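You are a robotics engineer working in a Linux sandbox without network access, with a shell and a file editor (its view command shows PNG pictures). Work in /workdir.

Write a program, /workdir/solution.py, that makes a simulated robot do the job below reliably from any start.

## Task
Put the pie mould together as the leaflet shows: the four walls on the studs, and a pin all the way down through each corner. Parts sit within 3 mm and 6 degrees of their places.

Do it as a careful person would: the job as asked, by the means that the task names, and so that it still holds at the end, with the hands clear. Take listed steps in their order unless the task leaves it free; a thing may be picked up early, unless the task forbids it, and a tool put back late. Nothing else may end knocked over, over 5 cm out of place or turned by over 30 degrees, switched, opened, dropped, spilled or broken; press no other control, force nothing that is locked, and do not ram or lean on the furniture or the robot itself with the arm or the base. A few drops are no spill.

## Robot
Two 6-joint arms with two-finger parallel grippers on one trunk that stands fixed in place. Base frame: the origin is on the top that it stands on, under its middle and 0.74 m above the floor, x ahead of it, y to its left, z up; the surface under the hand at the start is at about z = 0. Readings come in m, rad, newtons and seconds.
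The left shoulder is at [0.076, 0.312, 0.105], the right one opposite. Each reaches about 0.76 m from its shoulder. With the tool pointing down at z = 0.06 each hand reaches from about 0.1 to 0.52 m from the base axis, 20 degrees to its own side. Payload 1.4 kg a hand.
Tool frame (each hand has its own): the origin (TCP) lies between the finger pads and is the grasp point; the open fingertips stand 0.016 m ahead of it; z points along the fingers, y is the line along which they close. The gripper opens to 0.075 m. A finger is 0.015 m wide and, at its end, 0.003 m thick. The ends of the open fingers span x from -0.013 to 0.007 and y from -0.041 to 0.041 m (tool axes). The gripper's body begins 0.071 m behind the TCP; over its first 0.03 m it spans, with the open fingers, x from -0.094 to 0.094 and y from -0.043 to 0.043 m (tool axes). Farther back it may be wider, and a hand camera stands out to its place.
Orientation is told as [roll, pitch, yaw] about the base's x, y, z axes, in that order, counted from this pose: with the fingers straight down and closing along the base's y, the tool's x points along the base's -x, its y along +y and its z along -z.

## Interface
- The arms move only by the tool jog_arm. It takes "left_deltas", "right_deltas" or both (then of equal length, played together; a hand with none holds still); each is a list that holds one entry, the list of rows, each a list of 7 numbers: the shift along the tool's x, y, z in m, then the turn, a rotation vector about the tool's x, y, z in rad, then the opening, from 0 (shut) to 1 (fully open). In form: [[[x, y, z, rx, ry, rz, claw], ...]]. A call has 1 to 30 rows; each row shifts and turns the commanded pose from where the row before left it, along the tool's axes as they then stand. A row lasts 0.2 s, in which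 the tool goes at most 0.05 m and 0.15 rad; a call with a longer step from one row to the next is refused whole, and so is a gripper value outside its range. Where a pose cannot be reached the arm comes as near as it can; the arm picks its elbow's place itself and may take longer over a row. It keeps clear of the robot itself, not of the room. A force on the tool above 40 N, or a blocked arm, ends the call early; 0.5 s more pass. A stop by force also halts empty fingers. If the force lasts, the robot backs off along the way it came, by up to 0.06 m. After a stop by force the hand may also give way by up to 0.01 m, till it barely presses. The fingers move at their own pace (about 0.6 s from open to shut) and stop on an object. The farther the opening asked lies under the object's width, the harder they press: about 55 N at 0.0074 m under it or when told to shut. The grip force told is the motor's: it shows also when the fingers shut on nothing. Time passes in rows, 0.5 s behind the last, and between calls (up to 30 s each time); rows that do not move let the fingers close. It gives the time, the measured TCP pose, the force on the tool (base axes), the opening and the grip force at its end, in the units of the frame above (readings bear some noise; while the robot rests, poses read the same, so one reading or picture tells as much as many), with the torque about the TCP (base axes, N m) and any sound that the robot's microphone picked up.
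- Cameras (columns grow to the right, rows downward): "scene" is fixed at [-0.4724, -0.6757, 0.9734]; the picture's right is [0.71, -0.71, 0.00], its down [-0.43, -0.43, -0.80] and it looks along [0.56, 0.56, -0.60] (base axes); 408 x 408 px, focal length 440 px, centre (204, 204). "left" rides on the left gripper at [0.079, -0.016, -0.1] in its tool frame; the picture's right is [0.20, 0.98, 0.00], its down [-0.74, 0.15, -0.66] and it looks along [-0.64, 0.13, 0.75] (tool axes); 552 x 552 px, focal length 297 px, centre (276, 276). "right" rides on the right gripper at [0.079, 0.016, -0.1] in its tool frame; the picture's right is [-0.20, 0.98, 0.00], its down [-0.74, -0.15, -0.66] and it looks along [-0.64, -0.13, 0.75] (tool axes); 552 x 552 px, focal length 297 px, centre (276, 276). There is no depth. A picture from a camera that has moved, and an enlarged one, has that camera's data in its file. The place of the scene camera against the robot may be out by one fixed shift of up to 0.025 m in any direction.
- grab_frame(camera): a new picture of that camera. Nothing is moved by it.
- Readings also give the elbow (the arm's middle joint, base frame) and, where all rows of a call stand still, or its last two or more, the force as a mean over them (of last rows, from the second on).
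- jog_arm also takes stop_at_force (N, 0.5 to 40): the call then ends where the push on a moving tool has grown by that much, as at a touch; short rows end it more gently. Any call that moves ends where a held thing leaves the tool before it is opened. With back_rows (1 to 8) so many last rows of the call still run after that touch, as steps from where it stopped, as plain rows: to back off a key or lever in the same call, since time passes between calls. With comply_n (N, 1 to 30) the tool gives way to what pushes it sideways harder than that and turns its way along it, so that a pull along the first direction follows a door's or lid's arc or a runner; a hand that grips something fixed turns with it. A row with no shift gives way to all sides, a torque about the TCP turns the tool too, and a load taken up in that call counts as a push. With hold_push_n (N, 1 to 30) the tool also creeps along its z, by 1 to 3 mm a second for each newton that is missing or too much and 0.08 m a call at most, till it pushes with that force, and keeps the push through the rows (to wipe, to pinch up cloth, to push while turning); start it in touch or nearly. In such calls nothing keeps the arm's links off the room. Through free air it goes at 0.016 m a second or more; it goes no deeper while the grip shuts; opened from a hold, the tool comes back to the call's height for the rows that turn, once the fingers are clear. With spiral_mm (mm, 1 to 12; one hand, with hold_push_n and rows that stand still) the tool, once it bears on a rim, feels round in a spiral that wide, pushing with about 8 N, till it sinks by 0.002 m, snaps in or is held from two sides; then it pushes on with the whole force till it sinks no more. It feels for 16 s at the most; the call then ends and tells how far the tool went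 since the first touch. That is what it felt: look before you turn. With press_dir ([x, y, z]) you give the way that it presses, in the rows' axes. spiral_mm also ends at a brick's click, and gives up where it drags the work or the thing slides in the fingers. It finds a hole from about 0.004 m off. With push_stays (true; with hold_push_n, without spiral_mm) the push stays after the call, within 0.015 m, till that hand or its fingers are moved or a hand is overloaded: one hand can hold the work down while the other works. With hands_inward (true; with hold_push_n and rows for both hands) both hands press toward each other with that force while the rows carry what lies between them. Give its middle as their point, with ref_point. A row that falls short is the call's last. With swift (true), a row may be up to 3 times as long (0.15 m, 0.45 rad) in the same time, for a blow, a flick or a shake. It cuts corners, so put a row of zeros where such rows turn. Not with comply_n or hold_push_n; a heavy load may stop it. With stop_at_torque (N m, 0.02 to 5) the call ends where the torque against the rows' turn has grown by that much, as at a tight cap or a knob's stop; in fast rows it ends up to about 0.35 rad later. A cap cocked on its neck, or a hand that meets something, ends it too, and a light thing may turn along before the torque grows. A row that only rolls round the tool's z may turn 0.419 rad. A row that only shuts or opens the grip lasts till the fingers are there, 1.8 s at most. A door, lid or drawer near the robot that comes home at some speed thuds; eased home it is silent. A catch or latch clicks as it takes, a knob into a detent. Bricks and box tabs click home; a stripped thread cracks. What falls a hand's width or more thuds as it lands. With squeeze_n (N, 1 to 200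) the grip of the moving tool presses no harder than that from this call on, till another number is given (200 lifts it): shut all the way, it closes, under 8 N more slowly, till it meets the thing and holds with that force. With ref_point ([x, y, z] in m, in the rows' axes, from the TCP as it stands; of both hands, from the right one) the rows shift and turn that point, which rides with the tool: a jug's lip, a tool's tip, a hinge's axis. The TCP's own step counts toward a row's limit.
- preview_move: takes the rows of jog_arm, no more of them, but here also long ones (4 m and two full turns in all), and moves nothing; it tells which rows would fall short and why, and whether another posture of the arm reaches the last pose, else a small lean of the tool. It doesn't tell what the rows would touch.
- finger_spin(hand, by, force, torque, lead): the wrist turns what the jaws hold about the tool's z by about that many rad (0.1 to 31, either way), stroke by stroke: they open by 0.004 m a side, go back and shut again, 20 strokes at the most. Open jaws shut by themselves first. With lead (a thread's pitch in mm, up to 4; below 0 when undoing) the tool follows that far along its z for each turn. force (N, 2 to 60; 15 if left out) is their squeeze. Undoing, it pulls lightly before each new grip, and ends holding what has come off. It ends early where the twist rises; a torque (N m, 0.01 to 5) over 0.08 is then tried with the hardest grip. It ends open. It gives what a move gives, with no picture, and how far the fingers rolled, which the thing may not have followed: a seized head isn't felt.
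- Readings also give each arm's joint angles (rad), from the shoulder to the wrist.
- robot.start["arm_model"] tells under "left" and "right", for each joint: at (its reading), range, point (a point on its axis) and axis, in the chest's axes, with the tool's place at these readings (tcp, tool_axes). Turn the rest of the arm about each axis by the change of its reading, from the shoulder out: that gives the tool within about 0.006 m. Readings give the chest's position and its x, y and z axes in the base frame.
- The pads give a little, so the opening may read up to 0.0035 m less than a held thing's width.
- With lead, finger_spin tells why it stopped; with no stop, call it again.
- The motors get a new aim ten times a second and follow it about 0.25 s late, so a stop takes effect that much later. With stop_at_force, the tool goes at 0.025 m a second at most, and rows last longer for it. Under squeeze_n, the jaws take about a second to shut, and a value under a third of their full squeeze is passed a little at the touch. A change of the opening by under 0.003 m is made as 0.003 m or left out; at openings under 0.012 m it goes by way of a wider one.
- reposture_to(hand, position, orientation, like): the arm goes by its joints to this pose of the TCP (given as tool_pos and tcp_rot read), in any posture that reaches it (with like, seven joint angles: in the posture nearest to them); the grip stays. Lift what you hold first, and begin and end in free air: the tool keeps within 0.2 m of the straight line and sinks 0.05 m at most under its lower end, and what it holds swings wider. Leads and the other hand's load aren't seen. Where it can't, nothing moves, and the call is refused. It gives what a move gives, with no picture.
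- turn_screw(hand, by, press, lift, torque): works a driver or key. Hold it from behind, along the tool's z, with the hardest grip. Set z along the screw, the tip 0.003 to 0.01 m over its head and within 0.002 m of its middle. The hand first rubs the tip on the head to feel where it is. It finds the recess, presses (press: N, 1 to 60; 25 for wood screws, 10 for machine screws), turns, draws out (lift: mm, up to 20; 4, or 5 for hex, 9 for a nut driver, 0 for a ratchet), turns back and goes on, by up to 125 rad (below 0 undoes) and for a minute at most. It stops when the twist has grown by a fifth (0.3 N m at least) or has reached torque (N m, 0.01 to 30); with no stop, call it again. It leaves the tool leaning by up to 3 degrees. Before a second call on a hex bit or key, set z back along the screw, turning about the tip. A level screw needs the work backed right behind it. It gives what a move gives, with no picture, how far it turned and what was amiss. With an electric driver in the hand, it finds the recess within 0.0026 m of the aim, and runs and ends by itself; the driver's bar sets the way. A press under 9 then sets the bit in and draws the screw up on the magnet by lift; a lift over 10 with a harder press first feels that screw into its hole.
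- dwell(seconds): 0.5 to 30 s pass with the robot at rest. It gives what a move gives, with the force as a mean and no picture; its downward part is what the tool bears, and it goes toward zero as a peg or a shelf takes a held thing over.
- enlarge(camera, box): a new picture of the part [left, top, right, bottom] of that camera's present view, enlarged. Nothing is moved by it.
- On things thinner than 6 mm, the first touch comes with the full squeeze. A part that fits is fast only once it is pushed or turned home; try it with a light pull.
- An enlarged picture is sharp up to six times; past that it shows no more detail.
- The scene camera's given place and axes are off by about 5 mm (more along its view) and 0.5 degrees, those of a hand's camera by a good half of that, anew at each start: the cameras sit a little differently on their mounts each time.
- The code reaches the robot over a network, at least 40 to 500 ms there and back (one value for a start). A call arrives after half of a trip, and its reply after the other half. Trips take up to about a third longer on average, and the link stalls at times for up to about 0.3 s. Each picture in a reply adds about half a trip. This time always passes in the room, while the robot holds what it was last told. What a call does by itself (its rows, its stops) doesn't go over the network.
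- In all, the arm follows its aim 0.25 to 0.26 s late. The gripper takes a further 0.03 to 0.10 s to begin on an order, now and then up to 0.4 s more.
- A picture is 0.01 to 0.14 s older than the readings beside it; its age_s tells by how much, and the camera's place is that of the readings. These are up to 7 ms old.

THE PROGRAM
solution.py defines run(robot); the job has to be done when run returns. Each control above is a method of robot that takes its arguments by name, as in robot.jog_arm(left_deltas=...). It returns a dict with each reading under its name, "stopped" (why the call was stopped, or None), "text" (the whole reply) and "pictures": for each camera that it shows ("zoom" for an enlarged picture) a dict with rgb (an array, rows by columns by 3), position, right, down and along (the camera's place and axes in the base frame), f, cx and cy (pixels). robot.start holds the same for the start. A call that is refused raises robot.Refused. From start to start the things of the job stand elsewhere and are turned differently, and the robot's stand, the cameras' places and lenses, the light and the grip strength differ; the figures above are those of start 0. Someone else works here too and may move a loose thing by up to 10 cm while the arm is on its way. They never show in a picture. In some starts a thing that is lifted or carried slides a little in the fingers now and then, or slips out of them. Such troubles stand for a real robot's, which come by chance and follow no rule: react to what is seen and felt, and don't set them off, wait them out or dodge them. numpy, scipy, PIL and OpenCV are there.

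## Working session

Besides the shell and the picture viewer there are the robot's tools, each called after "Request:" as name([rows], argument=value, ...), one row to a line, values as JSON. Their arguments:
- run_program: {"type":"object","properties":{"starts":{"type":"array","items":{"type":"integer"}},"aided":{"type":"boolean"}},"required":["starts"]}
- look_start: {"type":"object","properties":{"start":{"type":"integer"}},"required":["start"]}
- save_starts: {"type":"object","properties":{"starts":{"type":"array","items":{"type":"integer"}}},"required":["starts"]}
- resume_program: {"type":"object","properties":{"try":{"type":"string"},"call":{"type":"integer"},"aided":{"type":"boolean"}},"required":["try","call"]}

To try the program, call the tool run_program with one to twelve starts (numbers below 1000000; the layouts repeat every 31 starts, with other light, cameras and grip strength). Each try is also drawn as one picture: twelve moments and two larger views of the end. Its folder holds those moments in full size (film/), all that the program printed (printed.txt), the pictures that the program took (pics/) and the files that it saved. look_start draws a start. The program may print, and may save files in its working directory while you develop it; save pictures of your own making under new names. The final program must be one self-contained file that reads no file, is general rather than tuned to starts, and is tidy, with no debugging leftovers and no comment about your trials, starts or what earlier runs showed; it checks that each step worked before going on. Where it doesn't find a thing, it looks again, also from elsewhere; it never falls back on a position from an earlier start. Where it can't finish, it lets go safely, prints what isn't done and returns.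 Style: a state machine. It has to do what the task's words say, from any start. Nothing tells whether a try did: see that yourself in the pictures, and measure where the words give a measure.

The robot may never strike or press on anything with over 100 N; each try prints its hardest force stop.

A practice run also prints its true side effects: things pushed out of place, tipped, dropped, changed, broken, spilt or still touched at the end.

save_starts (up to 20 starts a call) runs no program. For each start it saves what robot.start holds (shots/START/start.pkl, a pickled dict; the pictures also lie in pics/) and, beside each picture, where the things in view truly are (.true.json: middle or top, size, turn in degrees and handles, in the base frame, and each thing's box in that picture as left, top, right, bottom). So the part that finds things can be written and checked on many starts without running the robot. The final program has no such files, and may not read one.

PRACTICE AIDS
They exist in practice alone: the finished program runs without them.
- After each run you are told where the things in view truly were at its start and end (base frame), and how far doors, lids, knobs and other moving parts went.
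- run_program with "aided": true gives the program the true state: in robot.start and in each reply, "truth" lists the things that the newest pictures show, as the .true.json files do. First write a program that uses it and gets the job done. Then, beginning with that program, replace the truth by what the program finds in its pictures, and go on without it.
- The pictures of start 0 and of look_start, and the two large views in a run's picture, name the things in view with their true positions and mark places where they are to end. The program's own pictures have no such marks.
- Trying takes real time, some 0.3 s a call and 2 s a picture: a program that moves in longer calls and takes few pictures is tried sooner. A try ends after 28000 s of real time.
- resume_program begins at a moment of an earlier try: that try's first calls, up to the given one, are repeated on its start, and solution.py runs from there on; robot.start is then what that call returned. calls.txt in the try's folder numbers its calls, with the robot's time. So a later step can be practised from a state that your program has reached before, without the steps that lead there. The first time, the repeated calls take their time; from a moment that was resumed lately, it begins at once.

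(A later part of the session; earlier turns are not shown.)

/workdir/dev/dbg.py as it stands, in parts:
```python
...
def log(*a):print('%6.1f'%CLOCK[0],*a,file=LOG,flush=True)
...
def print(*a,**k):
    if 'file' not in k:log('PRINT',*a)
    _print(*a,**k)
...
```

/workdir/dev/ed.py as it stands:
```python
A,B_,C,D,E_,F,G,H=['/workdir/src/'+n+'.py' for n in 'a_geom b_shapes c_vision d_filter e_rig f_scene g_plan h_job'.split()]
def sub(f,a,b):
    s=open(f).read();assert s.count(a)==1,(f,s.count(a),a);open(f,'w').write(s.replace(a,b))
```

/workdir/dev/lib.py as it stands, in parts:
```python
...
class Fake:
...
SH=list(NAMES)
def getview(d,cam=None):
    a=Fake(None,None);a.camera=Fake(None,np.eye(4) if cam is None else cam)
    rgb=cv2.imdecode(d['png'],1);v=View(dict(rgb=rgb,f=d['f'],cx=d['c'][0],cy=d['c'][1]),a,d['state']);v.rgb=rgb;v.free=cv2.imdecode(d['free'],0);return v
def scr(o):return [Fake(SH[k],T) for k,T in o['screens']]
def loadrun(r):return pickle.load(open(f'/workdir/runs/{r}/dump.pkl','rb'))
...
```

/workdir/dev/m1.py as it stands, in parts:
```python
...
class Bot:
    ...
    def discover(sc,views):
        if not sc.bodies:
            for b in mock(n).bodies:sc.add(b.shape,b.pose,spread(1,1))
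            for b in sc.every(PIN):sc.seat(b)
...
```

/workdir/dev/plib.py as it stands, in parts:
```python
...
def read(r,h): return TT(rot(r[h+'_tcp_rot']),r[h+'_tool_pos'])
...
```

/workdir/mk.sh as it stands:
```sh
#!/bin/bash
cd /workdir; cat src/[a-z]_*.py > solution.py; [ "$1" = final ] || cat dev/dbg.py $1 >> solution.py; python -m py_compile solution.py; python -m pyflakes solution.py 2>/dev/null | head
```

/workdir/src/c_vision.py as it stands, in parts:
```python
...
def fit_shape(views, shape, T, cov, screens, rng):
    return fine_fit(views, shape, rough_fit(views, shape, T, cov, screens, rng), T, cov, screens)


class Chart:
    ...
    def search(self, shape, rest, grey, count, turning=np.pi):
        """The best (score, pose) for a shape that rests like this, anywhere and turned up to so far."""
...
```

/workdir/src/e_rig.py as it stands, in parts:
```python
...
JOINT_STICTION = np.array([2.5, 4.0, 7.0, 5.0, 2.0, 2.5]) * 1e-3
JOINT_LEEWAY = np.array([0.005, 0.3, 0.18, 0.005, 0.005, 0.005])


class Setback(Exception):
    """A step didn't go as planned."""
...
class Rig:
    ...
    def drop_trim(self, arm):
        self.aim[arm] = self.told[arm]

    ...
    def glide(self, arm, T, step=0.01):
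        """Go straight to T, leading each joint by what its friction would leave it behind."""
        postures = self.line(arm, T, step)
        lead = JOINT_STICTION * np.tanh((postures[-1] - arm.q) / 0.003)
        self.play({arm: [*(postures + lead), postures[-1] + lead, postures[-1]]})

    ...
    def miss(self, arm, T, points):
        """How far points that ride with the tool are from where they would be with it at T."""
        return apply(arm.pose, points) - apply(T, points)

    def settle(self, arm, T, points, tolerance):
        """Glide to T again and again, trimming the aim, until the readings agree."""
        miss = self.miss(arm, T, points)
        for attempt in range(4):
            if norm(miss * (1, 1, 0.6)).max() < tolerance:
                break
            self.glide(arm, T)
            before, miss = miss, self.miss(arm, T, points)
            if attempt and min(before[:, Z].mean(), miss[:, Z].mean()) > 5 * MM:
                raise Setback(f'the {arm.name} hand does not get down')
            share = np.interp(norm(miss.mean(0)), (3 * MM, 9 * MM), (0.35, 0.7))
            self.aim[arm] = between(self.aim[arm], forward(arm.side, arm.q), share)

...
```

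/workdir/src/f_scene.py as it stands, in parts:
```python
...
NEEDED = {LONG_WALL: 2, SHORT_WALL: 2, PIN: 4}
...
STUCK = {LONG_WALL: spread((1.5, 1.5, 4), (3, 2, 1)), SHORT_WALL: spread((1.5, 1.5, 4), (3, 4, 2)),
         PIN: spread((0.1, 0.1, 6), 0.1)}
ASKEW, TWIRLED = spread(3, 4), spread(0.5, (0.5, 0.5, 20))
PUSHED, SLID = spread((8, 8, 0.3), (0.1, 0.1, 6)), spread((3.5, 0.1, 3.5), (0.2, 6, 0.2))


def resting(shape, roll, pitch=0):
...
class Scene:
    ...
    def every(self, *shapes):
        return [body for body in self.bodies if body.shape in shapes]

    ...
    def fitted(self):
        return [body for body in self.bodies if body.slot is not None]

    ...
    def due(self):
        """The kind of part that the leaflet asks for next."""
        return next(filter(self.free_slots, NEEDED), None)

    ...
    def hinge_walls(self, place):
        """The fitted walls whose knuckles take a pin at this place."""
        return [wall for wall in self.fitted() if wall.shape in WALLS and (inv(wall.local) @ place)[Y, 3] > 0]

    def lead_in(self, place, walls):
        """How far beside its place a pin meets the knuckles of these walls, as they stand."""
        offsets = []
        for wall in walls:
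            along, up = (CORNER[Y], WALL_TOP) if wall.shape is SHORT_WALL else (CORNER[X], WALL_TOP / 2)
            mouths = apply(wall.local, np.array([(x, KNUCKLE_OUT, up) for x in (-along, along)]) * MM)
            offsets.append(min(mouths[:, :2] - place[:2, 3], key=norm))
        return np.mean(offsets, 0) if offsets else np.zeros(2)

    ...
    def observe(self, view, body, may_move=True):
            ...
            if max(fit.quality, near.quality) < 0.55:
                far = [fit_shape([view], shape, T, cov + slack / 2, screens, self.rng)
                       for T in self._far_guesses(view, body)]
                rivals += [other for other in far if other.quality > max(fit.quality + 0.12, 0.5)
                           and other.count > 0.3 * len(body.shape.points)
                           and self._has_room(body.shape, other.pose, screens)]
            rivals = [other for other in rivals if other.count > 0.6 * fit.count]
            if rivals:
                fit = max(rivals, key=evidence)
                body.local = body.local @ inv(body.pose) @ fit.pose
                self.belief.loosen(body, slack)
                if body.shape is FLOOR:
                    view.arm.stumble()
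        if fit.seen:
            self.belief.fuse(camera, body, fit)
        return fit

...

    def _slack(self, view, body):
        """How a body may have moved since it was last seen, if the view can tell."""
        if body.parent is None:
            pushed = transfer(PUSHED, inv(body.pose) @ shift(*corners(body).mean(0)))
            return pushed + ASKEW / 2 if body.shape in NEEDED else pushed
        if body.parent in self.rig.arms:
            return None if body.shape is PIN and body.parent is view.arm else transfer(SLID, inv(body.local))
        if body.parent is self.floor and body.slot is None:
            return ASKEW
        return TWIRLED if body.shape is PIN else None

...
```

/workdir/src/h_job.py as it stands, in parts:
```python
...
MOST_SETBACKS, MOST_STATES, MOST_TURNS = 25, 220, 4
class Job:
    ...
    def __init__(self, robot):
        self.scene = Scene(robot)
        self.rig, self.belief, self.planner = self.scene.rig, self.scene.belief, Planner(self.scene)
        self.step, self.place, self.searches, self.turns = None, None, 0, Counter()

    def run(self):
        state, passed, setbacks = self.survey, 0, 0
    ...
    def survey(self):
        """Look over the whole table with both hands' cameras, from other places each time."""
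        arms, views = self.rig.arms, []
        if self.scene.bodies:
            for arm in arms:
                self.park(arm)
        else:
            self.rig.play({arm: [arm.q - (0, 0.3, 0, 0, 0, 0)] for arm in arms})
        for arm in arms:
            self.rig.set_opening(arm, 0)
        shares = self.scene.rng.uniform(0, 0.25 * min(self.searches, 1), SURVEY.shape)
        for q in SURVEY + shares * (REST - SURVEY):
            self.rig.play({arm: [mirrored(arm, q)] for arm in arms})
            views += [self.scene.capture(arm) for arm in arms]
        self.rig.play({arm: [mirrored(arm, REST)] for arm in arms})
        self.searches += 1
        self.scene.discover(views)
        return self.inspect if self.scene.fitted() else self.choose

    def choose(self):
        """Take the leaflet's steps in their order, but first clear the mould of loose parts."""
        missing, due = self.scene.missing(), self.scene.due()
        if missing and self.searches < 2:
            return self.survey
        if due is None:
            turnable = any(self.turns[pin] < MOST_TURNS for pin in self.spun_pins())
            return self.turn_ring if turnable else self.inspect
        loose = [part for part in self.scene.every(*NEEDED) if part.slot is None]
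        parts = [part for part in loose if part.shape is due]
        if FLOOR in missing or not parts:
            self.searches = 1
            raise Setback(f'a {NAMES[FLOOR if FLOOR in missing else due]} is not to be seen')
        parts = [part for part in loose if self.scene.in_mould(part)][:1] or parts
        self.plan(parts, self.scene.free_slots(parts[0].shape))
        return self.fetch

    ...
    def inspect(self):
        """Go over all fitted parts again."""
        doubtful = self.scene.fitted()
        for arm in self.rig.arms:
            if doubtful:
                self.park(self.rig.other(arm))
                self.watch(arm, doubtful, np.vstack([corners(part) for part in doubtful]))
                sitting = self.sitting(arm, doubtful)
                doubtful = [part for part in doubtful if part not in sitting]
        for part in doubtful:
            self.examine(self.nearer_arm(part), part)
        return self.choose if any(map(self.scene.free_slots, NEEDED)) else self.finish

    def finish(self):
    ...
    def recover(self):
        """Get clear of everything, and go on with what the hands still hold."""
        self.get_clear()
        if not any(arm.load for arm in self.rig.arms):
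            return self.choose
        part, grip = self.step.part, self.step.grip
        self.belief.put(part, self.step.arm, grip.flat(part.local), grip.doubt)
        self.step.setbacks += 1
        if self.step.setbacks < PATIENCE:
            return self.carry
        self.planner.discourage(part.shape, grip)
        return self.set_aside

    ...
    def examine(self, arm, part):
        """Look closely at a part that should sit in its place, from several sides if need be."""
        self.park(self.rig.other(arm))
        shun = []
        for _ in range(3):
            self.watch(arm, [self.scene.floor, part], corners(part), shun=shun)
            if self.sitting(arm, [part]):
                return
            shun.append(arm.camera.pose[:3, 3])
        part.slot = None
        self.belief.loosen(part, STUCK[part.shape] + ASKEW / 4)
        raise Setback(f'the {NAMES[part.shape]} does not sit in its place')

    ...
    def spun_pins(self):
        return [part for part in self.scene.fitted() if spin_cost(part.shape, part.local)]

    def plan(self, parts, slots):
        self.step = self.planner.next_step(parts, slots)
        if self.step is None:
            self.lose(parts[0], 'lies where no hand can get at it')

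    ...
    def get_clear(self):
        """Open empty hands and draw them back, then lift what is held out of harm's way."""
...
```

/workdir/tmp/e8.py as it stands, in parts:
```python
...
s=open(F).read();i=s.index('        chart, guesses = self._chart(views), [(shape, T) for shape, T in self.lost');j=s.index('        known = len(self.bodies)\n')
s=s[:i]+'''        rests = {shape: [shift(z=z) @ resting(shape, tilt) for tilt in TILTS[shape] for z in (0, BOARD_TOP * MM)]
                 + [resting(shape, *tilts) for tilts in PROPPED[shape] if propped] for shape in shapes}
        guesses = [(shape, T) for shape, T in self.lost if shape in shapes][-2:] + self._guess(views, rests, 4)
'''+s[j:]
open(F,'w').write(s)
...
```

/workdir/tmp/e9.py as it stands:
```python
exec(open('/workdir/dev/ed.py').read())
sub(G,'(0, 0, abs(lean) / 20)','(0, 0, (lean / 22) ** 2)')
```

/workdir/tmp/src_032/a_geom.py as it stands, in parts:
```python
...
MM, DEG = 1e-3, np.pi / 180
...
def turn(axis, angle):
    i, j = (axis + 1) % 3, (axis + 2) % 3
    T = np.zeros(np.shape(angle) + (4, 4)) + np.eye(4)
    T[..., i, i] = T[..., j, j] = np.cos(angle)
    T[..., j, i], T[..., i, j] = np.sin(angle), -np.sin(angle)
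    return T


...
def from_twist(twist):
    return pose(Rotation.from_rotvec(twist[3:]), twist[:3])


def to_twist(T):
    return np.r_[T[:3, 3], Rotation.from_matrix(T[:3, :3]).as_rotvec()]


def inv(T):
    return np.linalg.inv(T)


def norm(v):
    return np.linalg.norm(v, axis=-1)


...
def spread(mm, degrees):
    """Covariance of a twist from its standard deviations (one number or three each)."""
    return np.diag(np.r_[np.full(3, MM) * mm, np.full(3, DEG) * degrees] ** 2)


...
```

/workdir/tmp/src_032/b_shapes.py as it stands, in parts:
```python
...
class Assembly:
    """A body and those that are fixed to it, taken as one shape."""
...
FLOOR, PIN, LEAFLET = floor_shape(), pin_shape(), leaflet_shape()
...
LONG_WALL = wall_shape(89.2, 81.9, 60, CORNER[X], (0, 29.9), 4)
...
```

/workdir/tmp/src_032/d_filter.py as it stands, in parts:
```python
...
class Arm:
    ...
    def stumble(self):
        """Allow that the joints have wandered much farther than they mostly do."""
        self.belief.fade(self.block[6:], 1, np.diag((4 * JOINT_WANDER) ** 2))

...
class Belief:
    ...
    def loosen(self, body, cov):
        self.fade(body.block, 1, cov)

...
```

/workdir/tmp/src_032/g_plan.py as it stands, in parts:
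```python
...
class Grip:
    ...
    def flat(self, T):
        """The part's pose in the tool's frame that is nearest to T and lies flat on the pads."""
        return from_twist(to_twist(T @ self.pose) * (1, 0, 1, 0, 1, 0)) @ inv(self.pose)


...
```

View /workdir/tmp/a.png

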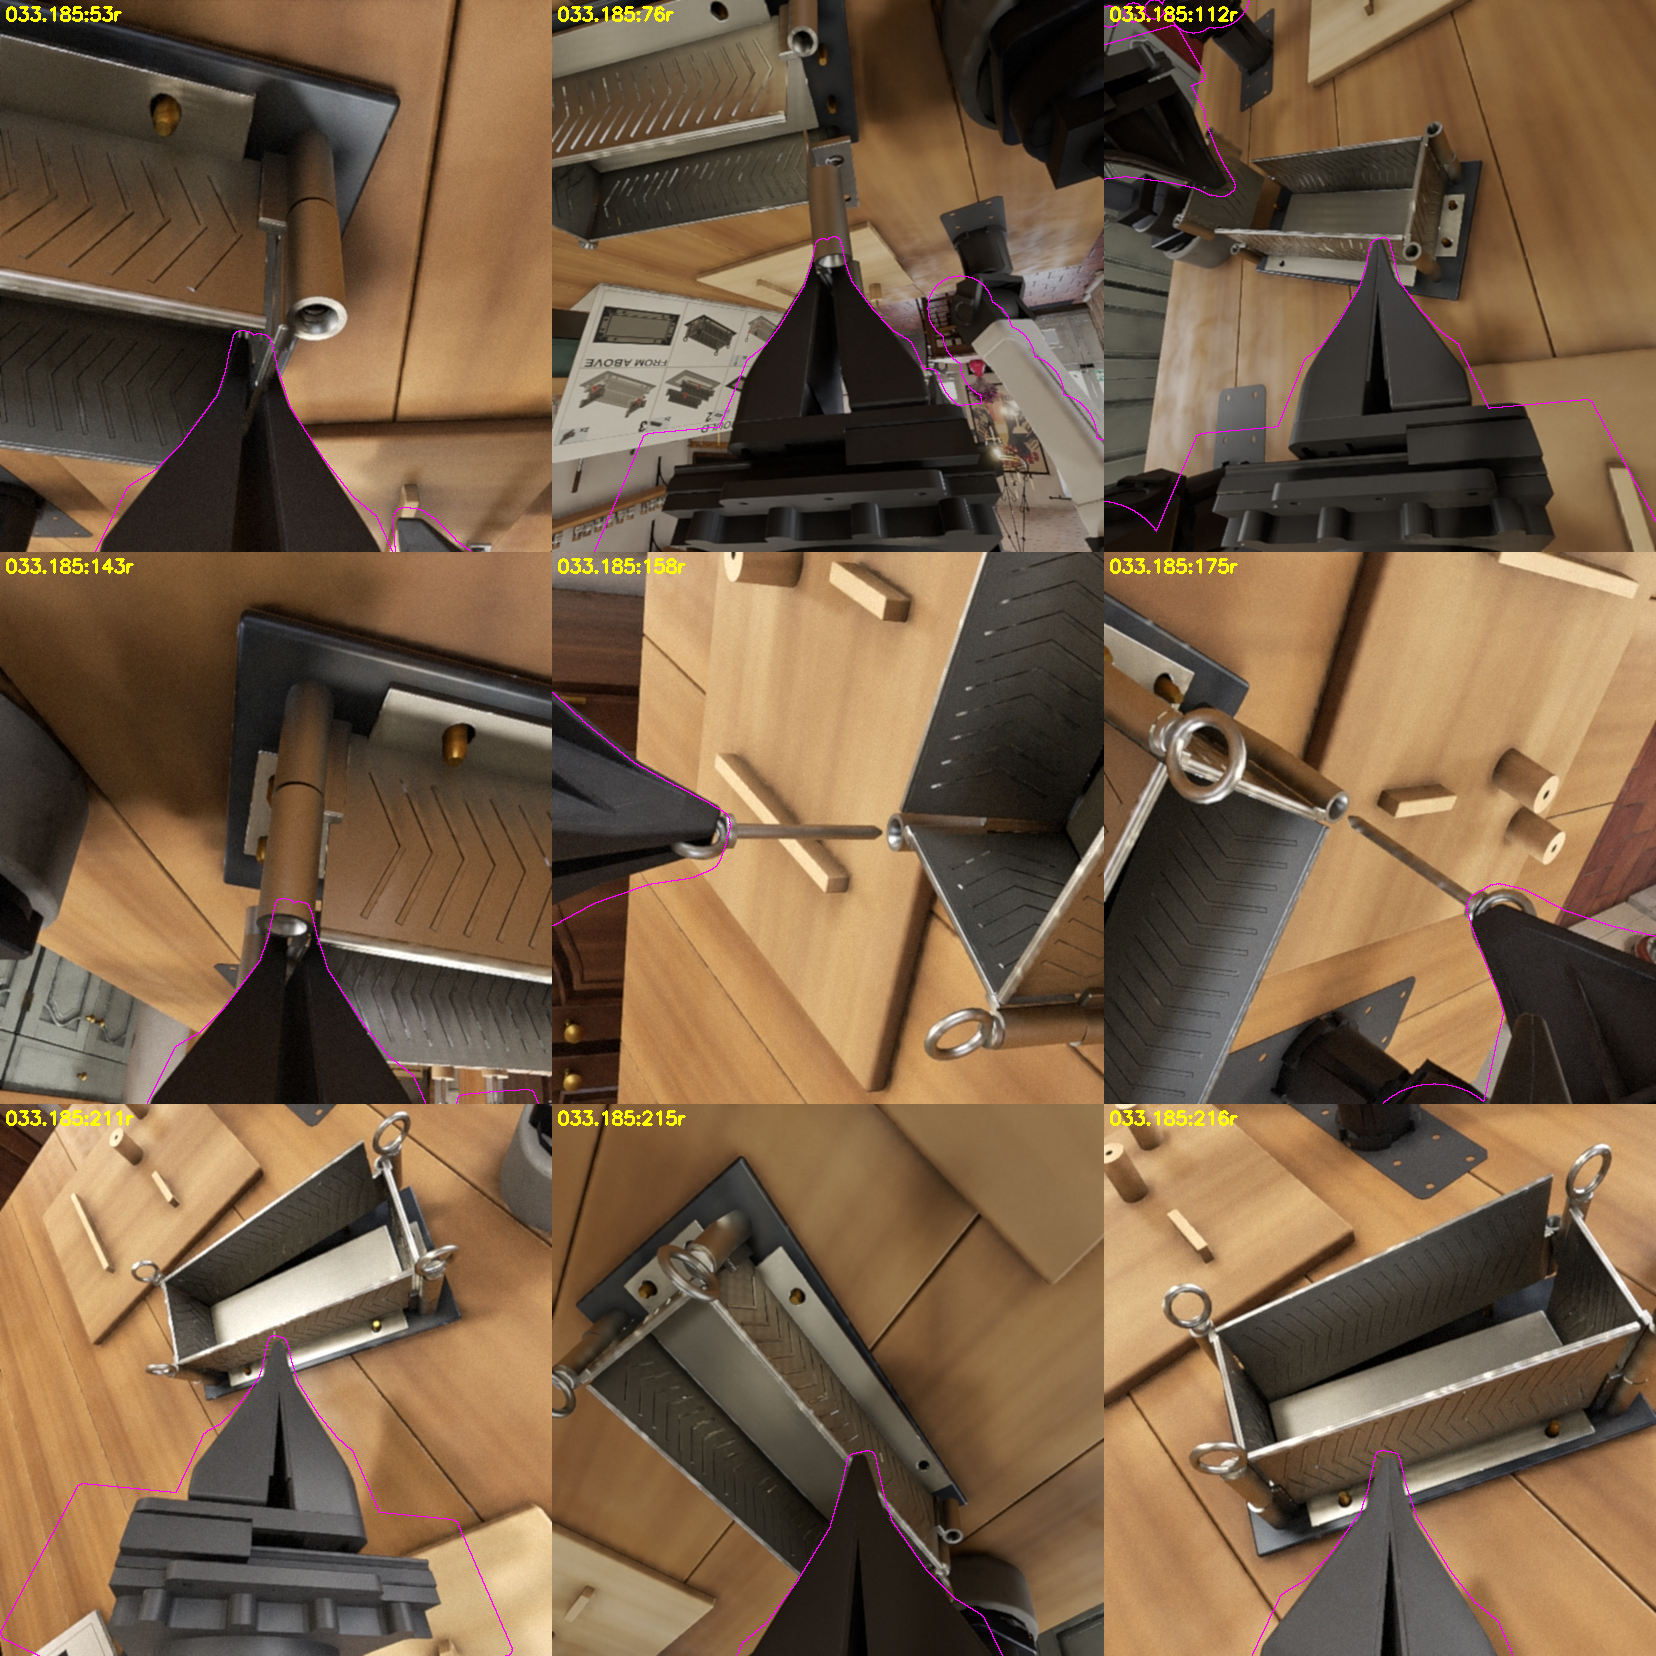

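```bash
cd /workdir; python - <<'E'
import glob,re
import numpy as np
res=[]
for f in sorted(glob.glob('/workdir/runs/02[5-9]*/log.txt')+glob.glob('/workdir/runs/03*/log.txt')):
    st=None;tr=np.zeros(3);ang=0;best=0;seq=[]
    for l in open(f):
        m=re.match(r'\s*([\d.]+) ([A-Z_]{4,}) ?(\w*) ?(\w*)',l)
        if m:
            if st=='LINE_UP':res.append((round(best,1),round(np.hypot(*tr[:2]),1),f[14:26],t0,len(seq),m[2]))
            st=m[2];tr=np.zeros(3);best=0;t0=m[1];seq=[]
        m=re.search(r'glide (\w) miss \[(.*?)\] (\S+)deg',l)
        if m and st=='LINE_UP':
            d=np.array(m[2].split(),float);tr+=d*np.interp(np.linalg.norm(d),(3,9),(.35,.7));best=max(best,np.linalg.norm(tr));seq.append(d)
res.sort(reverse=True);print(len(res));print(*res[:28],sep='\n');print(np.percentile([r[0] for r in res],[50,90,95]),np.percentile([r[1] for r in res],[50,90,95,99]))
print(*sorted(res,key=lambda r:-r[1])[:8],sep='\n')
E
cat > tmp/t4.py <<'E'
exec(open('/workdir/dev/lib.py').read())
rng=np.random.default_rng(0)
D=loadrun('033_start185')
for i in (59,61,63,67):
  d=D[i];o=d['obs'][0];v=getview(d,o['cam'])
  fit=[Fake(SH[k],None) for k,T in o['fitted']]
  for p,(k,T) in zip(fit,o['fitted']):p.local=T
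  sh=Assembly(Fake(FLOOR,None),fit);S=[s for s in scr(o) if not any(norm((s.pose-o['prior']@T)[:3,3])<.002 for k,T in o['fitted'])]
  cov=2*o['cov']+spread(.4,.3);print(i,np.sqrt(np.diag(cov))/[MM,MM,MM,DEG,DEG,DEG])
  for k in (1,3,6,12):
    out=[]
    for rep in range(3):
      f=fit_shape([v],sh,o['prior'],k*cov+PUSHED,S,rng);out.append('q%.2f %s'%(f.quality,(to_twist(inv(o['prior'])@f.pose)/[MM,MM,MM,DEG,DEG,DEG]).round(1)))
    print('  ',k,*out)
E
python tmp/t4.py
```

```text
480
(np.float64(43.5), np.float64(7.2), '030_start101', '536.8', 26, 'PRINT')
(np.float64(36.5), np.float64(36.4), '033_start185', '342.4', 29, 'PRINT')
(np.float64(36.2), np.float64(15.3), '030_start101', '1030.6', 6, 'PRINT')
(np.float64(34.3), np.float64(7.5), '033_start185', '2183.2', 6, 'PRINT')
(np.float64(33.1), np.float64(20.4), '030_start101', '1406.0', 6, 'PRINT')
(np.float64(32.9), np.float64(6.0), '033_start185', '2294.0', 6, 'PRINT')
(np.float64(27.9), np.float64(6.0), '033_start185', '1943.0', 6, 'PRINT')
(np.float64(26.8), np.float64(10.3), '033_start185', '2070.4', 6, 'PRINT')
(np.float64(26.6), np.float64(10.3), '033_start185', '1800.9', 6, 'PRINT')
(np.float64(26.4), np.float64(6.8), '033_start185', '2478.5', 5, 'PRINT')
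(np.float64(24.2), np.float64(8.5), '033_start185', '1696.1', 6, 'PRINT')
(np.float64(23.9), np.float64(12.1), '030_start101', '1387.3', 6, 'PRINT')
(np.float64(23.3), np.float64(8.8), '033_start185', '1909.0', 6, 'PRINT')
(np.float64(23.3), np.float64(8.5), '033_start185', '1595.8', 6, 'PRINT')
(np.float64(23.0), np.float64(10.1), '033_start185', '1487.0', 6, 'PRINT')
(np.float64(18.8), np.float64(5.8), '033_start185', '1928.6', 4, 'PRINT')
(np.float64(18.2), np.float64(9.4), '032_start166', '383.8', 24, 'LOWER')
(np.float64(15.4), np.float64(8.1), '033_start185', '2313.6', 6, 'PRINT')
(np.float64(15.0), np.float64(4.3), '032_start180', '339.3', 10, 'LOWER')
(np.float64(14.9), np.float64(5.7), '032_start177', '452.6', 13, 'LOWER')
(np.float64(14.6), np.float64(0.8), '030_start101', '796.7', 5, 'PRINT')
(np.float64(13.6), np.float64(4.9), '031_start167', '148.8', 9, 'LOWER')
(np.float64(13.6), np.float64(4.5), '032_start178', '470.7', 5, 'LOWER')
(np.float64(13.4), np.float64(4.5), '032_start176', '84.8', 15, 'LOWER')
(np.float64(13.1), np.float64(7.7), '032_start179', '304.3', 9, 'LOWER')
(np.float64(12.8), np.float64(10.2), '032_start183', '323.4', 9, 'LOWER')
(np.float64(12.8), np.float64(4.8), '025_start120', '128.4', 8, 'LOWER')
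(np.float64(12.6), np.float64(5.3), '032_start171', '580.3', 13, 'LOWER')
[ 2.55   9.7   13.115] [ 1.1  4.3  5.7 10.3]
(np.float64(36.5), np.float64(36.4), '033_start185', '342.4', 29, 'PRINT')
(np.float64(33.1), np.float64(20.4), '030_start101', '1406.0', 6, 'PRINT')
(np.float64(36.2), np.float64(15.3), '030_start101', '1030.6', 6, 'PRINT')
(np.float64(23.9), np.float64(12.1), '030_start101', '1387.3', 6, 'PRINT')
(np.float64(26.8), np.float64(10.3), '033_start185', '2070.4', 6, 'PRINT')
(np.float64(26.6), np.float64(10.3), '033_start185', '1800.9', 6, 'PRINT')
(np.float64(12.8), np.float64(10.2), '032_start183', '323.4', 9, 'LOWER')
(np.float64(23.0), np.float64(10.1), '033_start185', '1487.0', 6, 'PRINT')
59 [2.527  1.5323 2.5325 0.4314 0.6716 0.4117]
   1 q0.40 [ 6.6 -0.1 -3.3 -0.9  0.8 -1.3] q0.44 [ 6.6 -0.2 -2.9 -0.9  1.  -1.3] q0.40 [ 6.5  0.  -3.7 -0.9  0.6 -1.2]
   3 q0.42 [ 6.3  0.3 -4.2 -1.   0.6 -1.2] q0.40 [ 6.5  0.  -3.4 -0.9  0.8 -1.2] q0.46 [ 6.5 -0.2 -2.8 -0.9  1.1 -1.2]
   6 q0.41 [ 6.4  0.1 -3.8 -1.   0.7 -1.2] q0.43 [ 6.2  0.3 -4.2 -1.   0.6 -1.1] q0.40 [ 6.8  1.2 -4.7 -1.2  0.4 -1.8]
   12 q0.43 [ 6.5 -0.1 -3.  -1.   1.  -1.3] q0.41 [ 6.3  0.2 -3.9 -1.   0.7 -1.2] q0.40 [ 7.   1.  -4.5 -1.2  0.4 -1.9]
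61 [0.96   1.4167 2.0094 0.4197 0.4688 0.375 ]
   1 q0.42 [ 5.5 -2.1 -3.9 -0.4 -0.4  0. ] q0.41 [ 5.6 -2.1 -3.9 -0.3 -0.4  0. ] q0.44 [ 5.4 -1.7 -4.2 -0.7 -0.2 -0.1]
   3 q0.45 [ 5.3 -0.9 -4.9 -0.8 -0.2 -0.4] q0.45 [ 5.3 -1.  -4.8 -0.8 -0.2 -0.4] q0.42 [ 5.4 -1.7 -4.1 -0.4 -0.4 -0. ]
   6 q0.45 [ 5.3 -0.9 -4.8 -0.8 -0.2 -0.4] q0.42 [ 5.3 -1.7 -4.2 -0.4 -0.3 -0. ] q0.43 [ 5.3 -1.7 -4.3 -0.8 -0.1 -0.1]
   12 q0.44 [ 5.3 -0.9 -4.9 -0.9 -0.2 -0.4] q0.45 [ 5.3 -0.9 -4.9 -0.8 -0.2 -0.4] q0.43 [ 5.4 -1.6 -4.2 -0.3 -0.4 -0. ]
63 [0.8958 1.4043 1.9994 0.419  0.4572 0.3704]
   1 q0.42 [ 6.3 -1.  -3.5 -0.7  0.  -0.2] q0.41 [ 6.3 -1.  -3.7 -0.7 -0.  -0.2] q0.41 [ 6.3 -1.  -3.6 -0.7 -0.  -0.2]
   3 q0.42 [ 6.3 -0.1 -5.  -0.9 -0.4 -0.5] q0.42 [ 6.4 -1.  -3.8 -0.8 -0.  -0.3] q0.42 [ 6.4 -0.2 -4.9 -0.9 -0.4 -0.5]
   6 q0.41 [ 6.3 -0.9 -3.8 -0.8 -0.1 -0.2] q0.41 [ 6.4 -0.6 -4.6 -0.9 -0.3 -0.4] q0.42 [ 6.4 -0.9 -3.7 -0.8 -0.  -0.3]
   12 q0.40 [ 6.2 -0.7 -4.2 -0.8 -0.2 -0.3] q0.43 [ 6.3  0.1 -5.2 -1.  -0.4 -0.6] q0.41 [ 6.4 -0.9 -3.9 -0.8 -0.1 -0.3]
67 [0.8604 1.3966 1.9974 0.4178 0.4464 0.3684]
   1 q0.43 [ 6.1  0.5 -5.1 -0.5 -0.1 -0.3] q0.44 [ 6.2  0.3 -4.4 -0.5  0.2 -0.3] q0.44 [ 6.1  0.6 -5.2 -0.5 -0.1 -0.3]
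   3 q0.45 [ 6.   0.9 -5.4 -0.5 -0.  -0.3] q0.46 [ 5.9  1.1 -5.7 -0.5 -0.2 -0.3] q0.46 [ 6.   1.  -5.6 -0.5 -0.1 -0.3]
   6 q0.39 [ 5.2  3.9 -7.6  0.1 -0.3 -0.9] q0.40 [ 6.8  0.1 -5.  -0.8 -0.2 -0.5] q0.40 [ 6.1  2.9 -6.9 -0.3 -0.4 -1. ]
   12 q0.42 [ 5.   4.6 -7.9  0.6 -0.4 -1.1] q0.45 [ 5.9  1.  -5.5 -0.4 -0.  -0.3] q0.46 [ 5.9  1.1 -5.8 -0.5 -0.2 -0.3]
```

```bash
cd /workdir; grep -h -c "sits v" runs/02[5-9]*/log.txt runs/03*/log.txt | paste -sd+ | bc; grep "sits v.*False" runs/02[5-9]*/log.txt runs/03*/log.txt | cut -c6-130; grep -n "1404\|1405\| 629\| 630" runs/033_start185/calls.txt | head; tail -3 runs/033_start186/calls.txt
```

```text
025_start120/log.txt: 682.9    sits v121 long6 False q0.77 n95 d[-1.2 -1.4 2.8 0.6 0.3 0.1] spin -0
025_start92/log.txt: 676.5    sits v113 long4 False q0.78 n107 d[0.4 -1.9 2.3 0.1 -0.5 -0.3] spin 180
025_start93/log.txt: 643.0    sits v124 long5 False q0.74 n108 d[0.0 -0.6 -0.2 -0.7 2.1 1.3] spin -0
028_start106/log.txt: 784.5    sits v124 short5 False q0.52 n117 d[-0.4 -0.4 2.7 0.7 -1.0 -0.2] spin 90
028_start119/log.txt: 719.8    sits v111 short4 False q0.62 n184 d[-1.2 -0.3 2.8 0.2 0.0 -0.0] spin -90
028_start125/log.txt: 727.6    sits v125 long5 False q0.79 n137 d[0.5 -2.1 2.7 0.9 -1.2 -1.0] spin 0
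028_start154/log.txt: 677.7    sits v118 short6 False q0.64 n154 d[-0.8 -1.0 2.6 -0.1 0.3 0.6] spin -90
029_start95/log.txt: 500.2    sits v83 long4 False q0.68 n94 d[-0.4 -1.8 2.3 -0.3 1.2 0.9] spin 0
029_start95/log.txt: 668.9    sits v115 pin14 False q0.34 n46 d[0.1 -0.8 -0.4 0.0 0.2 -3.7] spin 104
029_start95/log.txt: 678.3    sits v116 pin14 False q0.27 n53 d[-0.4 -0.5 -1.1 0.1 0.2 2.8] spin 104
029_start96/log.txt:1053.5    sits v158 long5 False q0.62 n99 d[-0.1 -2.3 0.9 -0.3 0.1 1.3] spin -0
029_start97/log.txt: 329.2    sits v63 long4 False q0.73 n157 d[-2.0 0.0 2.2 -0.1 0.6 -0.3] spin 0
030_start101/log.txt: 495.8    sits v99 long4 False q0.26 n172 d[0.2 -0.3 0.6 0.2 -0.8 -0.1] spin 180
030_start101/log.txt: 969.8    sits v183 long4 False q0.36 n147 d[-0.7 -1.3 5.2 -9.7 -2.7 0.6] spin 180
030_start101/log.txt: 979.0    sits v184 long4 False q0.30 n217 d[-0.6 2.0 3.3 -0.7 0.2 0.9] spin 180
030_start101/log.txt: 989.7    sits v185 long4 False q0.27 n146 d[-0.3 1.3 0.3 -2.5 -1.7 0.3] spin 180
030_start101/log.txt: 994.8    sits v186 long4 False q0.25 n228 d[0.2 0.7 3.6 -1.2 -0.8 -0.3] spin 180
030_start101/log.txt:1000.4    sits v187 long4 False q0.23 n222 d[-1.2 -0.0 0.2 -2.1 0.7 -0.5] spin 180
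030_start99/log.txt: 177.6    sits v33 long4 False q0.61 n104 d[-0.2 2.4 -0.9 1.5 0.0 -0.6] spin 0
030_start99/log.txt: 586.5    sits v107 long6 False q0.74 n104 d[-0.2 -1.2 0.4 -1.2 1.8 1.1] spin -180
030_start99/log.txt:1138.0    sits v193 short5 False q0.67 n215 d[0.7 -0.3 2.9 -0.4 -0.2 -1.3] spin 92
030_start99/log.txt:1138.0    sits v193 long6 False q0.69 n82 d[0.5 -1.7 -0.5 -1.7 2.1 1.7] spin -180
030_start99/log.txt:1942.0    sits v341 short5 False q0.64 n192 d[0.2 -0.5 3.0 1.0 -0.8 -3.5] spin 92
030_start99/log.txt:2042.2    sits v360 pin11 False q0.47 n66 d[0.4 -0.3 2.8 -0.3 -0.1 0.8] spin 0
031_start164/log.txt:1197.7    sits v128 long5 False q0.79 n116 d[-0.7 -1.8 1.8 -0.3 1.0 0.7] spin -180
031_start164/log.txt:1197.7    sits v128 long7 False q0.59 n152 d[1.6 1.6 4.4 -0.2 -0.6 0.5] spin -0
031_start167/log.txt: 978.9    sits v112 long4 False q0.56 n71 d[1.1 -2.9 -0.6 -2.7 -0.1 1.0] spin -0
032_start178/log.txt: 399.4    sits v67 long12 False q0.51 n154 d[-0.2 -0.6 2.0 0.1 -0.4 0.8] spin 0
033_start185/log.txt:1419.3    sits v211 long4 False q0.69 n137 d[2.4 -0.6 7.1 -0.1 -2.6 1.3] spin 3
033_start185/log.txt:1431.4    sits v212 long4 False q0.60 n259 d[3.0 0.5 7.0 0.7 -3.3 1.0] spin 3
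033_start185/log.txt:1438.4    sits v213 long4 False q0.58 n265 d[2.4 1.5 7.5 -0.2 -3.0 0.6] spin 3
033_start185/log.txt:1446.2    sits v214 long4 False q0.63 n264 d[2.2 -1.2 6.5 0.2 -3.0 1.1] spin 3
033_start185/log.txt:1454.5    sits v215 long4 False q0.58 n230 d[0.5 -0.7 7.1 0.4 -2.7 0.8] spin 3
033_start188/log.txt: 621.3    sits v111 long4 False q0.83 n121 d[-0.9 -2.1 3.0 -0.1 0.5 0.3] spin 180
033_start189/log.txt: 717.2    sits v109 short6 False q0.66 n159 d[0.6 -0.1 3.2 0.6 -1.0 -0.0] spin 91
033_start194/log.txt: 554.3    sits v104 long5 False q0.65 n161 d[0.4 -1.2 3.0 -3.4 -0.7 -0.1] spin 180
033_start197/log.txt: 628.7    sits v104 long6 False q0.83 n119 d[-1.4 -2.7 3.8 0.1 0.3 -0.0] spin 0
295:295 629.4 s jog_arm
620:620 1404.8 s jog_arm
621:621 1405.0 s enlarge
326 629.9 s jog_arm
327 630.0 s grab_frame
328 635.4 s jog_armbash: bc: command not found
```

```bash
cd /workdir; cp -r src tmp/src_033; python - <<'E'
exec(open('/workdir/dev/ed.py').read())
sub(F,"""                fit = max(rivals, key=evidence)
                body.local = body.local @ inv(body.pose) @ fit.pose
                self.belief.loosen(body, slack)
                if body.shape is FLOOR:
                    view.arm.stumble()
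""","""                fit = max(rivals, key=evidence)
                self._follow(body, fit.pose)
                self.belief.loosen(body, slack)
                if body.shape is FLOOR or body.parent is self.rig.other(view.arm):
                    view.arm.stumble()
""")
sub(F,'''    def _slack(self, view, body):
''','''    def _follow(self, body, T):
        """Move a body to T, but a held part only between the pads, and floor and boards only on the table."""
        change = inv(body.pose) @ T
        if body.parent in self.rig.arms:
            body.local = from_twist(to_twist(body.local @ change @ inv(body.local)) * ALONG_PADS) @ body.local
        else:
            body.local = body.local @ from_twist(to_twist(change) * (1 if body.shape in NEEDED else LEVEL))

    def _slack(self, view, body):
''')
sub(F,'''PUSHED, SLID = spread((8, 8, 0.3), (0.1, 0.1, 6)), spread((3.5, 0.1, 3.5), (0.2, 6, 0.2))
''','''PUSHED, SLID = spread((8, 8, 0.3), (0.1, 0.1, 6)), spread((3.5, 0.1, 3.5), (0.2, 6, 0.2))
LEVEL, ALONG_PADS = (1, 1, 0, 0, 0, 1), (1, 0, 1, 0, 1, 0)
''')
sub(G,"to_twist(T @ self.pose) * (1, 0, 1, 0, 1, 0))","to_twist(T @ self.pose) * ALONG_PADS)")
sub(F,'''    def lead_in(self, place, walls):
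''','''    def unseat(self, part):
        """Count a part as loose, and with it those that would come along if it were lifted."""
        for other in self.fitted():
            pinned = other.shape is PIN and part in self.hinge_walls(other.local)
            if pinned or (part.shape is LONG_WALL and other.shape is not LONG_WALL):
                other.slot = None
        part.slot = None
        self.belief.loosen(part, STUCK[part.shape] + ASKEW / 4)

    def lead_in(self, place, walls):
''')
sub(H,'''        part.slot = None
        self.belief.loosen(part, STUCK[part.shape] + ASKEW / 4)
        raise Setback''','''        self.scene.unseat(part)
        raise Setback''')
sub(H,'''        self.step, self.place, self.searches, self.turns = None, None, 0, Counter()
''','''        self.step, self.place, self.searches, self.turns = None, None, 0, Counter()
        self.jostled = False  # whether fitted parts may have been knocked since they were last inspected
''')
sub(H,'''        self.scene.discover(views)
        return self.inspect if self.scene.fitted() else self.choose
''','''        self.scene.discover(views)
        self.jostled = True
        return self.choose
''')
sub(H,'''        """Take the leaflet's steps in their order, but first clear the mould of loose parts."""
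''','''        """Take the leaflet's steps in their order, but first clear the mould of loose parts, from the top."""
''')
sub(H,'''        if due is None:
            turnable = any(self.turns[pin] < MOST_TURNS for pin in self.spun_pins())
            return self.turn_ring if turnable else self.inspect
        loose = [part for part in self.scene.every(*NEEDED) if part.slot is None]
''','''        if self.jostled or self.all_in_place():
            return self.inspect
        if due is None:
            return self.turn_ring
        loose = [part for shape in reversed(NEEDED) for part in self.scene.every(shape) if part.slot is None]
''')
sub(H,'''        doubtful = self.scene.fitted()
        for arm in self.rig.arms:
''','''        doubtful, self.jostled = self.scene.fitted(), False
        for arm in self.rig.arms:
''')
sub(H,'''        return self.choose if any(map(self.scene.free_slots, NEEDED)) else self.finish
''','''        return self.finish if self.all_in_place() else self.choose
''')
sub(H,'''        self.get_clear()
        if not any(arm.load for arm in self.rig.arms):
            return self.choose
''','''        self.jostled = True
        self.get_clear()
        if not any(arm.load for arm in self.rig.arms):
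            return self.choose
''')
sub(H,'''    def plan(self, parts, slots):
''','''    def all_in_place(self):
        """Whether all parts sit, and no ring is left that is worth another turn."""
        return self.scene.due() is None and all(self.turns[pin] >= MOST_TURNS for pin in self.spun_pins())

    def plan(self, parts, slots):
''')
sub(E_,'''            if attempt and min(before[:, Z].mean(), miss[:, Z].mean()) > 5 * MM:
                raise Setback(f'the {arm.name} hand does not get down')
''','''            stays_up = attempt and min(before[:, Z].mean(), miss[:, Z].mean()) > 5 * MM
            if stays_up or norm((self.told[arm] - self.aim[arm])[:2, 3]) > MOST_TRIM:
                self.drop_trim(arm)
                self.glide(arm, arm.pose)
                raise Setback(f'the {arm.name} hand is held back')
''')
sub(E_,'''JOINT_LEEWAY = np.array([0.005, 0.3, 0.18, 0.005, 0.005, 0.005])
''','''JOINT_LEEWAY = np.array([0.005, 0.3, 0.18, 0.005, 0.005, 0.005])
MOST_TRIM = 0.016  # an arm that needs more than this sideways doesn't sag, it leans on something
''')
E
awk 'length>110' src/*.py; ./mk.sh; cat dev/m1.py; sed -n 1,200p dev/mock.py
```

```text
exec(open('/workdir/dev/mock.py').read())
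import os;os.chdir(os.environ.get('MOCKDIR','/workdir/tmp'));exec(open('/workdir/dev/dbg.py').read())
G={}
wrap(Job,'reach_for',None,lambda j,arm,part,g:G.__setitem__(arm,g.width))
wrap(Job,'let_go',None,lambda j,arm,o:G.__setitem__(arm,0))
Scene.sits=lambda sc,v,p:(log('   spin',nm(p),round(heading(p.local)/DEG)),True)[1]
def selfgap(side,q,claw):
    q=q*(side,1,1,1,side,side);b=arm_balls(1,q,hand_balls(1,claw*.075));nf=len(finger_balls(.075));U=joint_frames(1,q)[1]@turn(Y,q[1])
    pts=np.vstack([apply(U,np.array([(0,y,z) for z in (0,.05,.1) for y in (-.02,.02)])),[(.06,.3,.035)]]);hb=b[LINK_BALLS:]
    d=cdist(hb[:,:3],pts)-hb[:,3:]-[.035,.035,.038,.038,.033,.033,.083]
    d[:20]+=.0073;d[20:nf]-=.012;d[nf:nf+16]-=.027
    return d.min()
class Bot:
    class Refused(Exception):pass
    def __init__(s,n):
        s.start=pickle.load(open(f'/workdir/shots/{n%31}/start.pkl','rb'));s.T={h:read_tool(s.start,h) for h in SIDES};s.w={h:.075 for h in SIDES};s.t=0
    def jog_arm(s,**k):
        for h in SIDES:
            for r in k.get(h+'_deltas',[[]])[0]:
                assert norm(np.array(r[:3]))<.05 and norm(np.array(r[3:6]))<.15;s.T[h]=s.T[h]@from_twist(np.array(r[:6]));s.w[h]=r[6]*.075
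                g=selfgap(SIDES[h],inverse(SIDES[h],s.T[h]),r[6])
                o=[k for k in SIDES if k!=h][0];b1=arm_balls(SIDES[h],inverse(SIDES[h],s.T[h]),hand_balls(SIDES[h],s.w[h]));b2=arm_balls(SIDES[o],inverse(SIDES[o],s.T[o]),hand_balls(SIDES[o],s.w[o]))
                d=cdist(b1[:,:3],b2[:,:3])-b1[:,3:]-b2[:,3];d=min(d[:LINK_BALLS].min(),d[:,:LINK_BALLS].min())
                if d<.04:log('   ARMS',h,round(d,3))
                if g<.004:log('   SELF',h,round(g,3),inverse(SIDES[h],s.T[h]).round(2))
        s.t+=.2*max(len(k.get(h+'_deltas',[[]])[0]) for h in SIDES)+.8;o=dict(stopped=None,time_s=s.t)
        for a in JOB.rig.arms:
            h=a.name;o.update({h+'_tool_pos':s.T[h][:3,3],h+'_tcp_rot':Rotation.from_matrix((s.T[h]@inv(TOOL_DOWN))[:3,:3]).as_euler('xyz'),h+'_grip_width':max(s.w[h],G.get(a,0)),h+'_contact_force':[0,0,0],h+'_gripper_force':0})
        return o
def picture(rig,arm,box=None):return rig.robot.start['pictures'][arm.name]
Rig.picture=picture
def observe(sc,v,b,slack=None):
    n=len(Outline(v,b.shape,b.pose,sc.besides(b)).weight);log('   see',v.arm.name[0],nm(b),n);return Fit(b.pose,0,0,1,n)
Scene.observe=observe
for n in map(int,sys.argv[1:]):
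    def discover(sc,views):
        if not sc.bodies:
            for b in mock(n).bodies:sc.add(b.shape,b.pose,spread(1,1))
            for b in sc.every(PIN):sc.seat(b)
    Scene.discover=discover;Scene.missing=lambda sc:[] if sc.bodies else [FLOOR];log('=====',n);t0=time.time();B=Bot(n);run(B);_print(n,'sim',round(B.t),'cpu',round(time.time()-t0),'pics',len(DUMP));DUMP.clear()
exec(open('/workdir/dev/lib.py').read())
def layout(s):
    out=[]
    for f in glob.glob(f'/workdir/shots/{s}/pics/*.true.json'):
        j=json.load(open(f));j=j if isinstance(j,list) else j.get('things',j)
        for t in j:
            if 'mould' in t['name'] and not any(u['name']==t['name'] and norm(np.array(u['centre'])-t['centre'])<.02 for u in out):out.append(t)
    if s==27:out.append(dict(name='short mould wall',centre=[.14,-.397,.01],yaw=88,tilt=90,foot_top_z=0))
    if s==13:out=[t for t in out if 'wall' not in t['name']]+[dict(name=n+' mould wall',centre=c,yaw=y,tilt=0,foot_top_z=0) for n,c,y in[('long',(.415,-.313,.043),-86),('short',(.219,.192,.043),31),('short',(.466,-.302,.043),116),('long',(.449,.295,.043),97)]]
    return out
def mock(s):
    r=Fake(0,0);r.start=pickle.load(open(f'/workdir/shots/{s}/start.pkl','rb'));sc=Scene(r);c=spread(1,1)
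    for a in sc.rig.arms:a.stand.local=np.eye(4);a.q=mirrored(a,REST);sc.rig.aim[a]=sc.rig.told[a]=forward(a.side,a.q)
    for t in layout(s):
        n=t['name'];T=true_pose(t)
        if 'floor' in n:sc.add(FLOOR,T,c)
        elif 'leaflet' in n:sc.add(LEAFLET,T@LEAFLET_REST,c)
        elif 'board' in n:sc.add(BOARDS[1 if 'pale' in n else -1],T,c)
        elif 'wall' in n:
            sh=LONG_WALL if 'long' in n else SHORT_WALL;ft=t['foot_top_z']
            Ts=[true_pose(dict(t,tilt=k*t['tilt'])) for k in(1,-1)]
            if t['tilt']>60:T=Ts[1] if t['tilt'] in(95,100) else Ts[0]
            sc.add(sh,T,c)
    for b in sc.every(*STANDS):
        for T in b.pose@STANDS[b.shape]:sc.add(PIN,T,c)
    return sc
_mock=mock
def mock(s):
    if s<1000:return _mock(s)
    rng=np.random.default_rng(s);base=s%31
    sc=_mock(base)
    for w in sc.every(*WALLS):sc.bodies.remove(w)
    fl=sc.floor
    for _ in range(200):
        T=shift(*(fl.pose[:2,3]+rng.uniform(-.04,.04,2)))@turn(Z,rng.uniform(0,6.3))
        if body_gaps(carry(T,FLOOR.balls)+(0,0,.004,0),sc.besides(fl)).min()>.0039 and .2<T[0,3]<.41:fl.local=T;break
    for side in(1,-1):
      for sh in WALLS:
        for k in range(5000):
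            tilt=0 if rng.random()<.7 else rng.choice(TILTS[sh][1:])
            x,y=rng.uniform(.13,.51),side*rng.uniform(.05,.6 if side>0 else .48)
            if np.hypot(x-.06,y-.3*side)>.5 or np.hypot(x-.06,y-.3*side)<.11:continue
            T=shift(x,y)@turn(Z,rng.uniform(0,6.3))@resting(sh,tilt)
            for b in sc.every(*STANDS):
                if (abs(apply(inv(b.pose)@T,sh.corners)[:,:2])<(.16,.145)).all():T[2,3]+=.012
            bl=carry(T,sh.balls)+(0,0,.003,0)
            if min(norm(bl[:,:2]-(.06,.3*side)).min()-.06,norm(bl[:,:2]).min()-.08)>0 and body_gaps(bl,sc.bodies).min()>.002 and body_gaps(bl+(0,0,.02,0),sc.every(*NEEDED)).min()>.012 and sc._has_room(sh,T,sc.every(*NEEDED)):
                sc.add(sh,T,spread(1,1));break
    return sc
```

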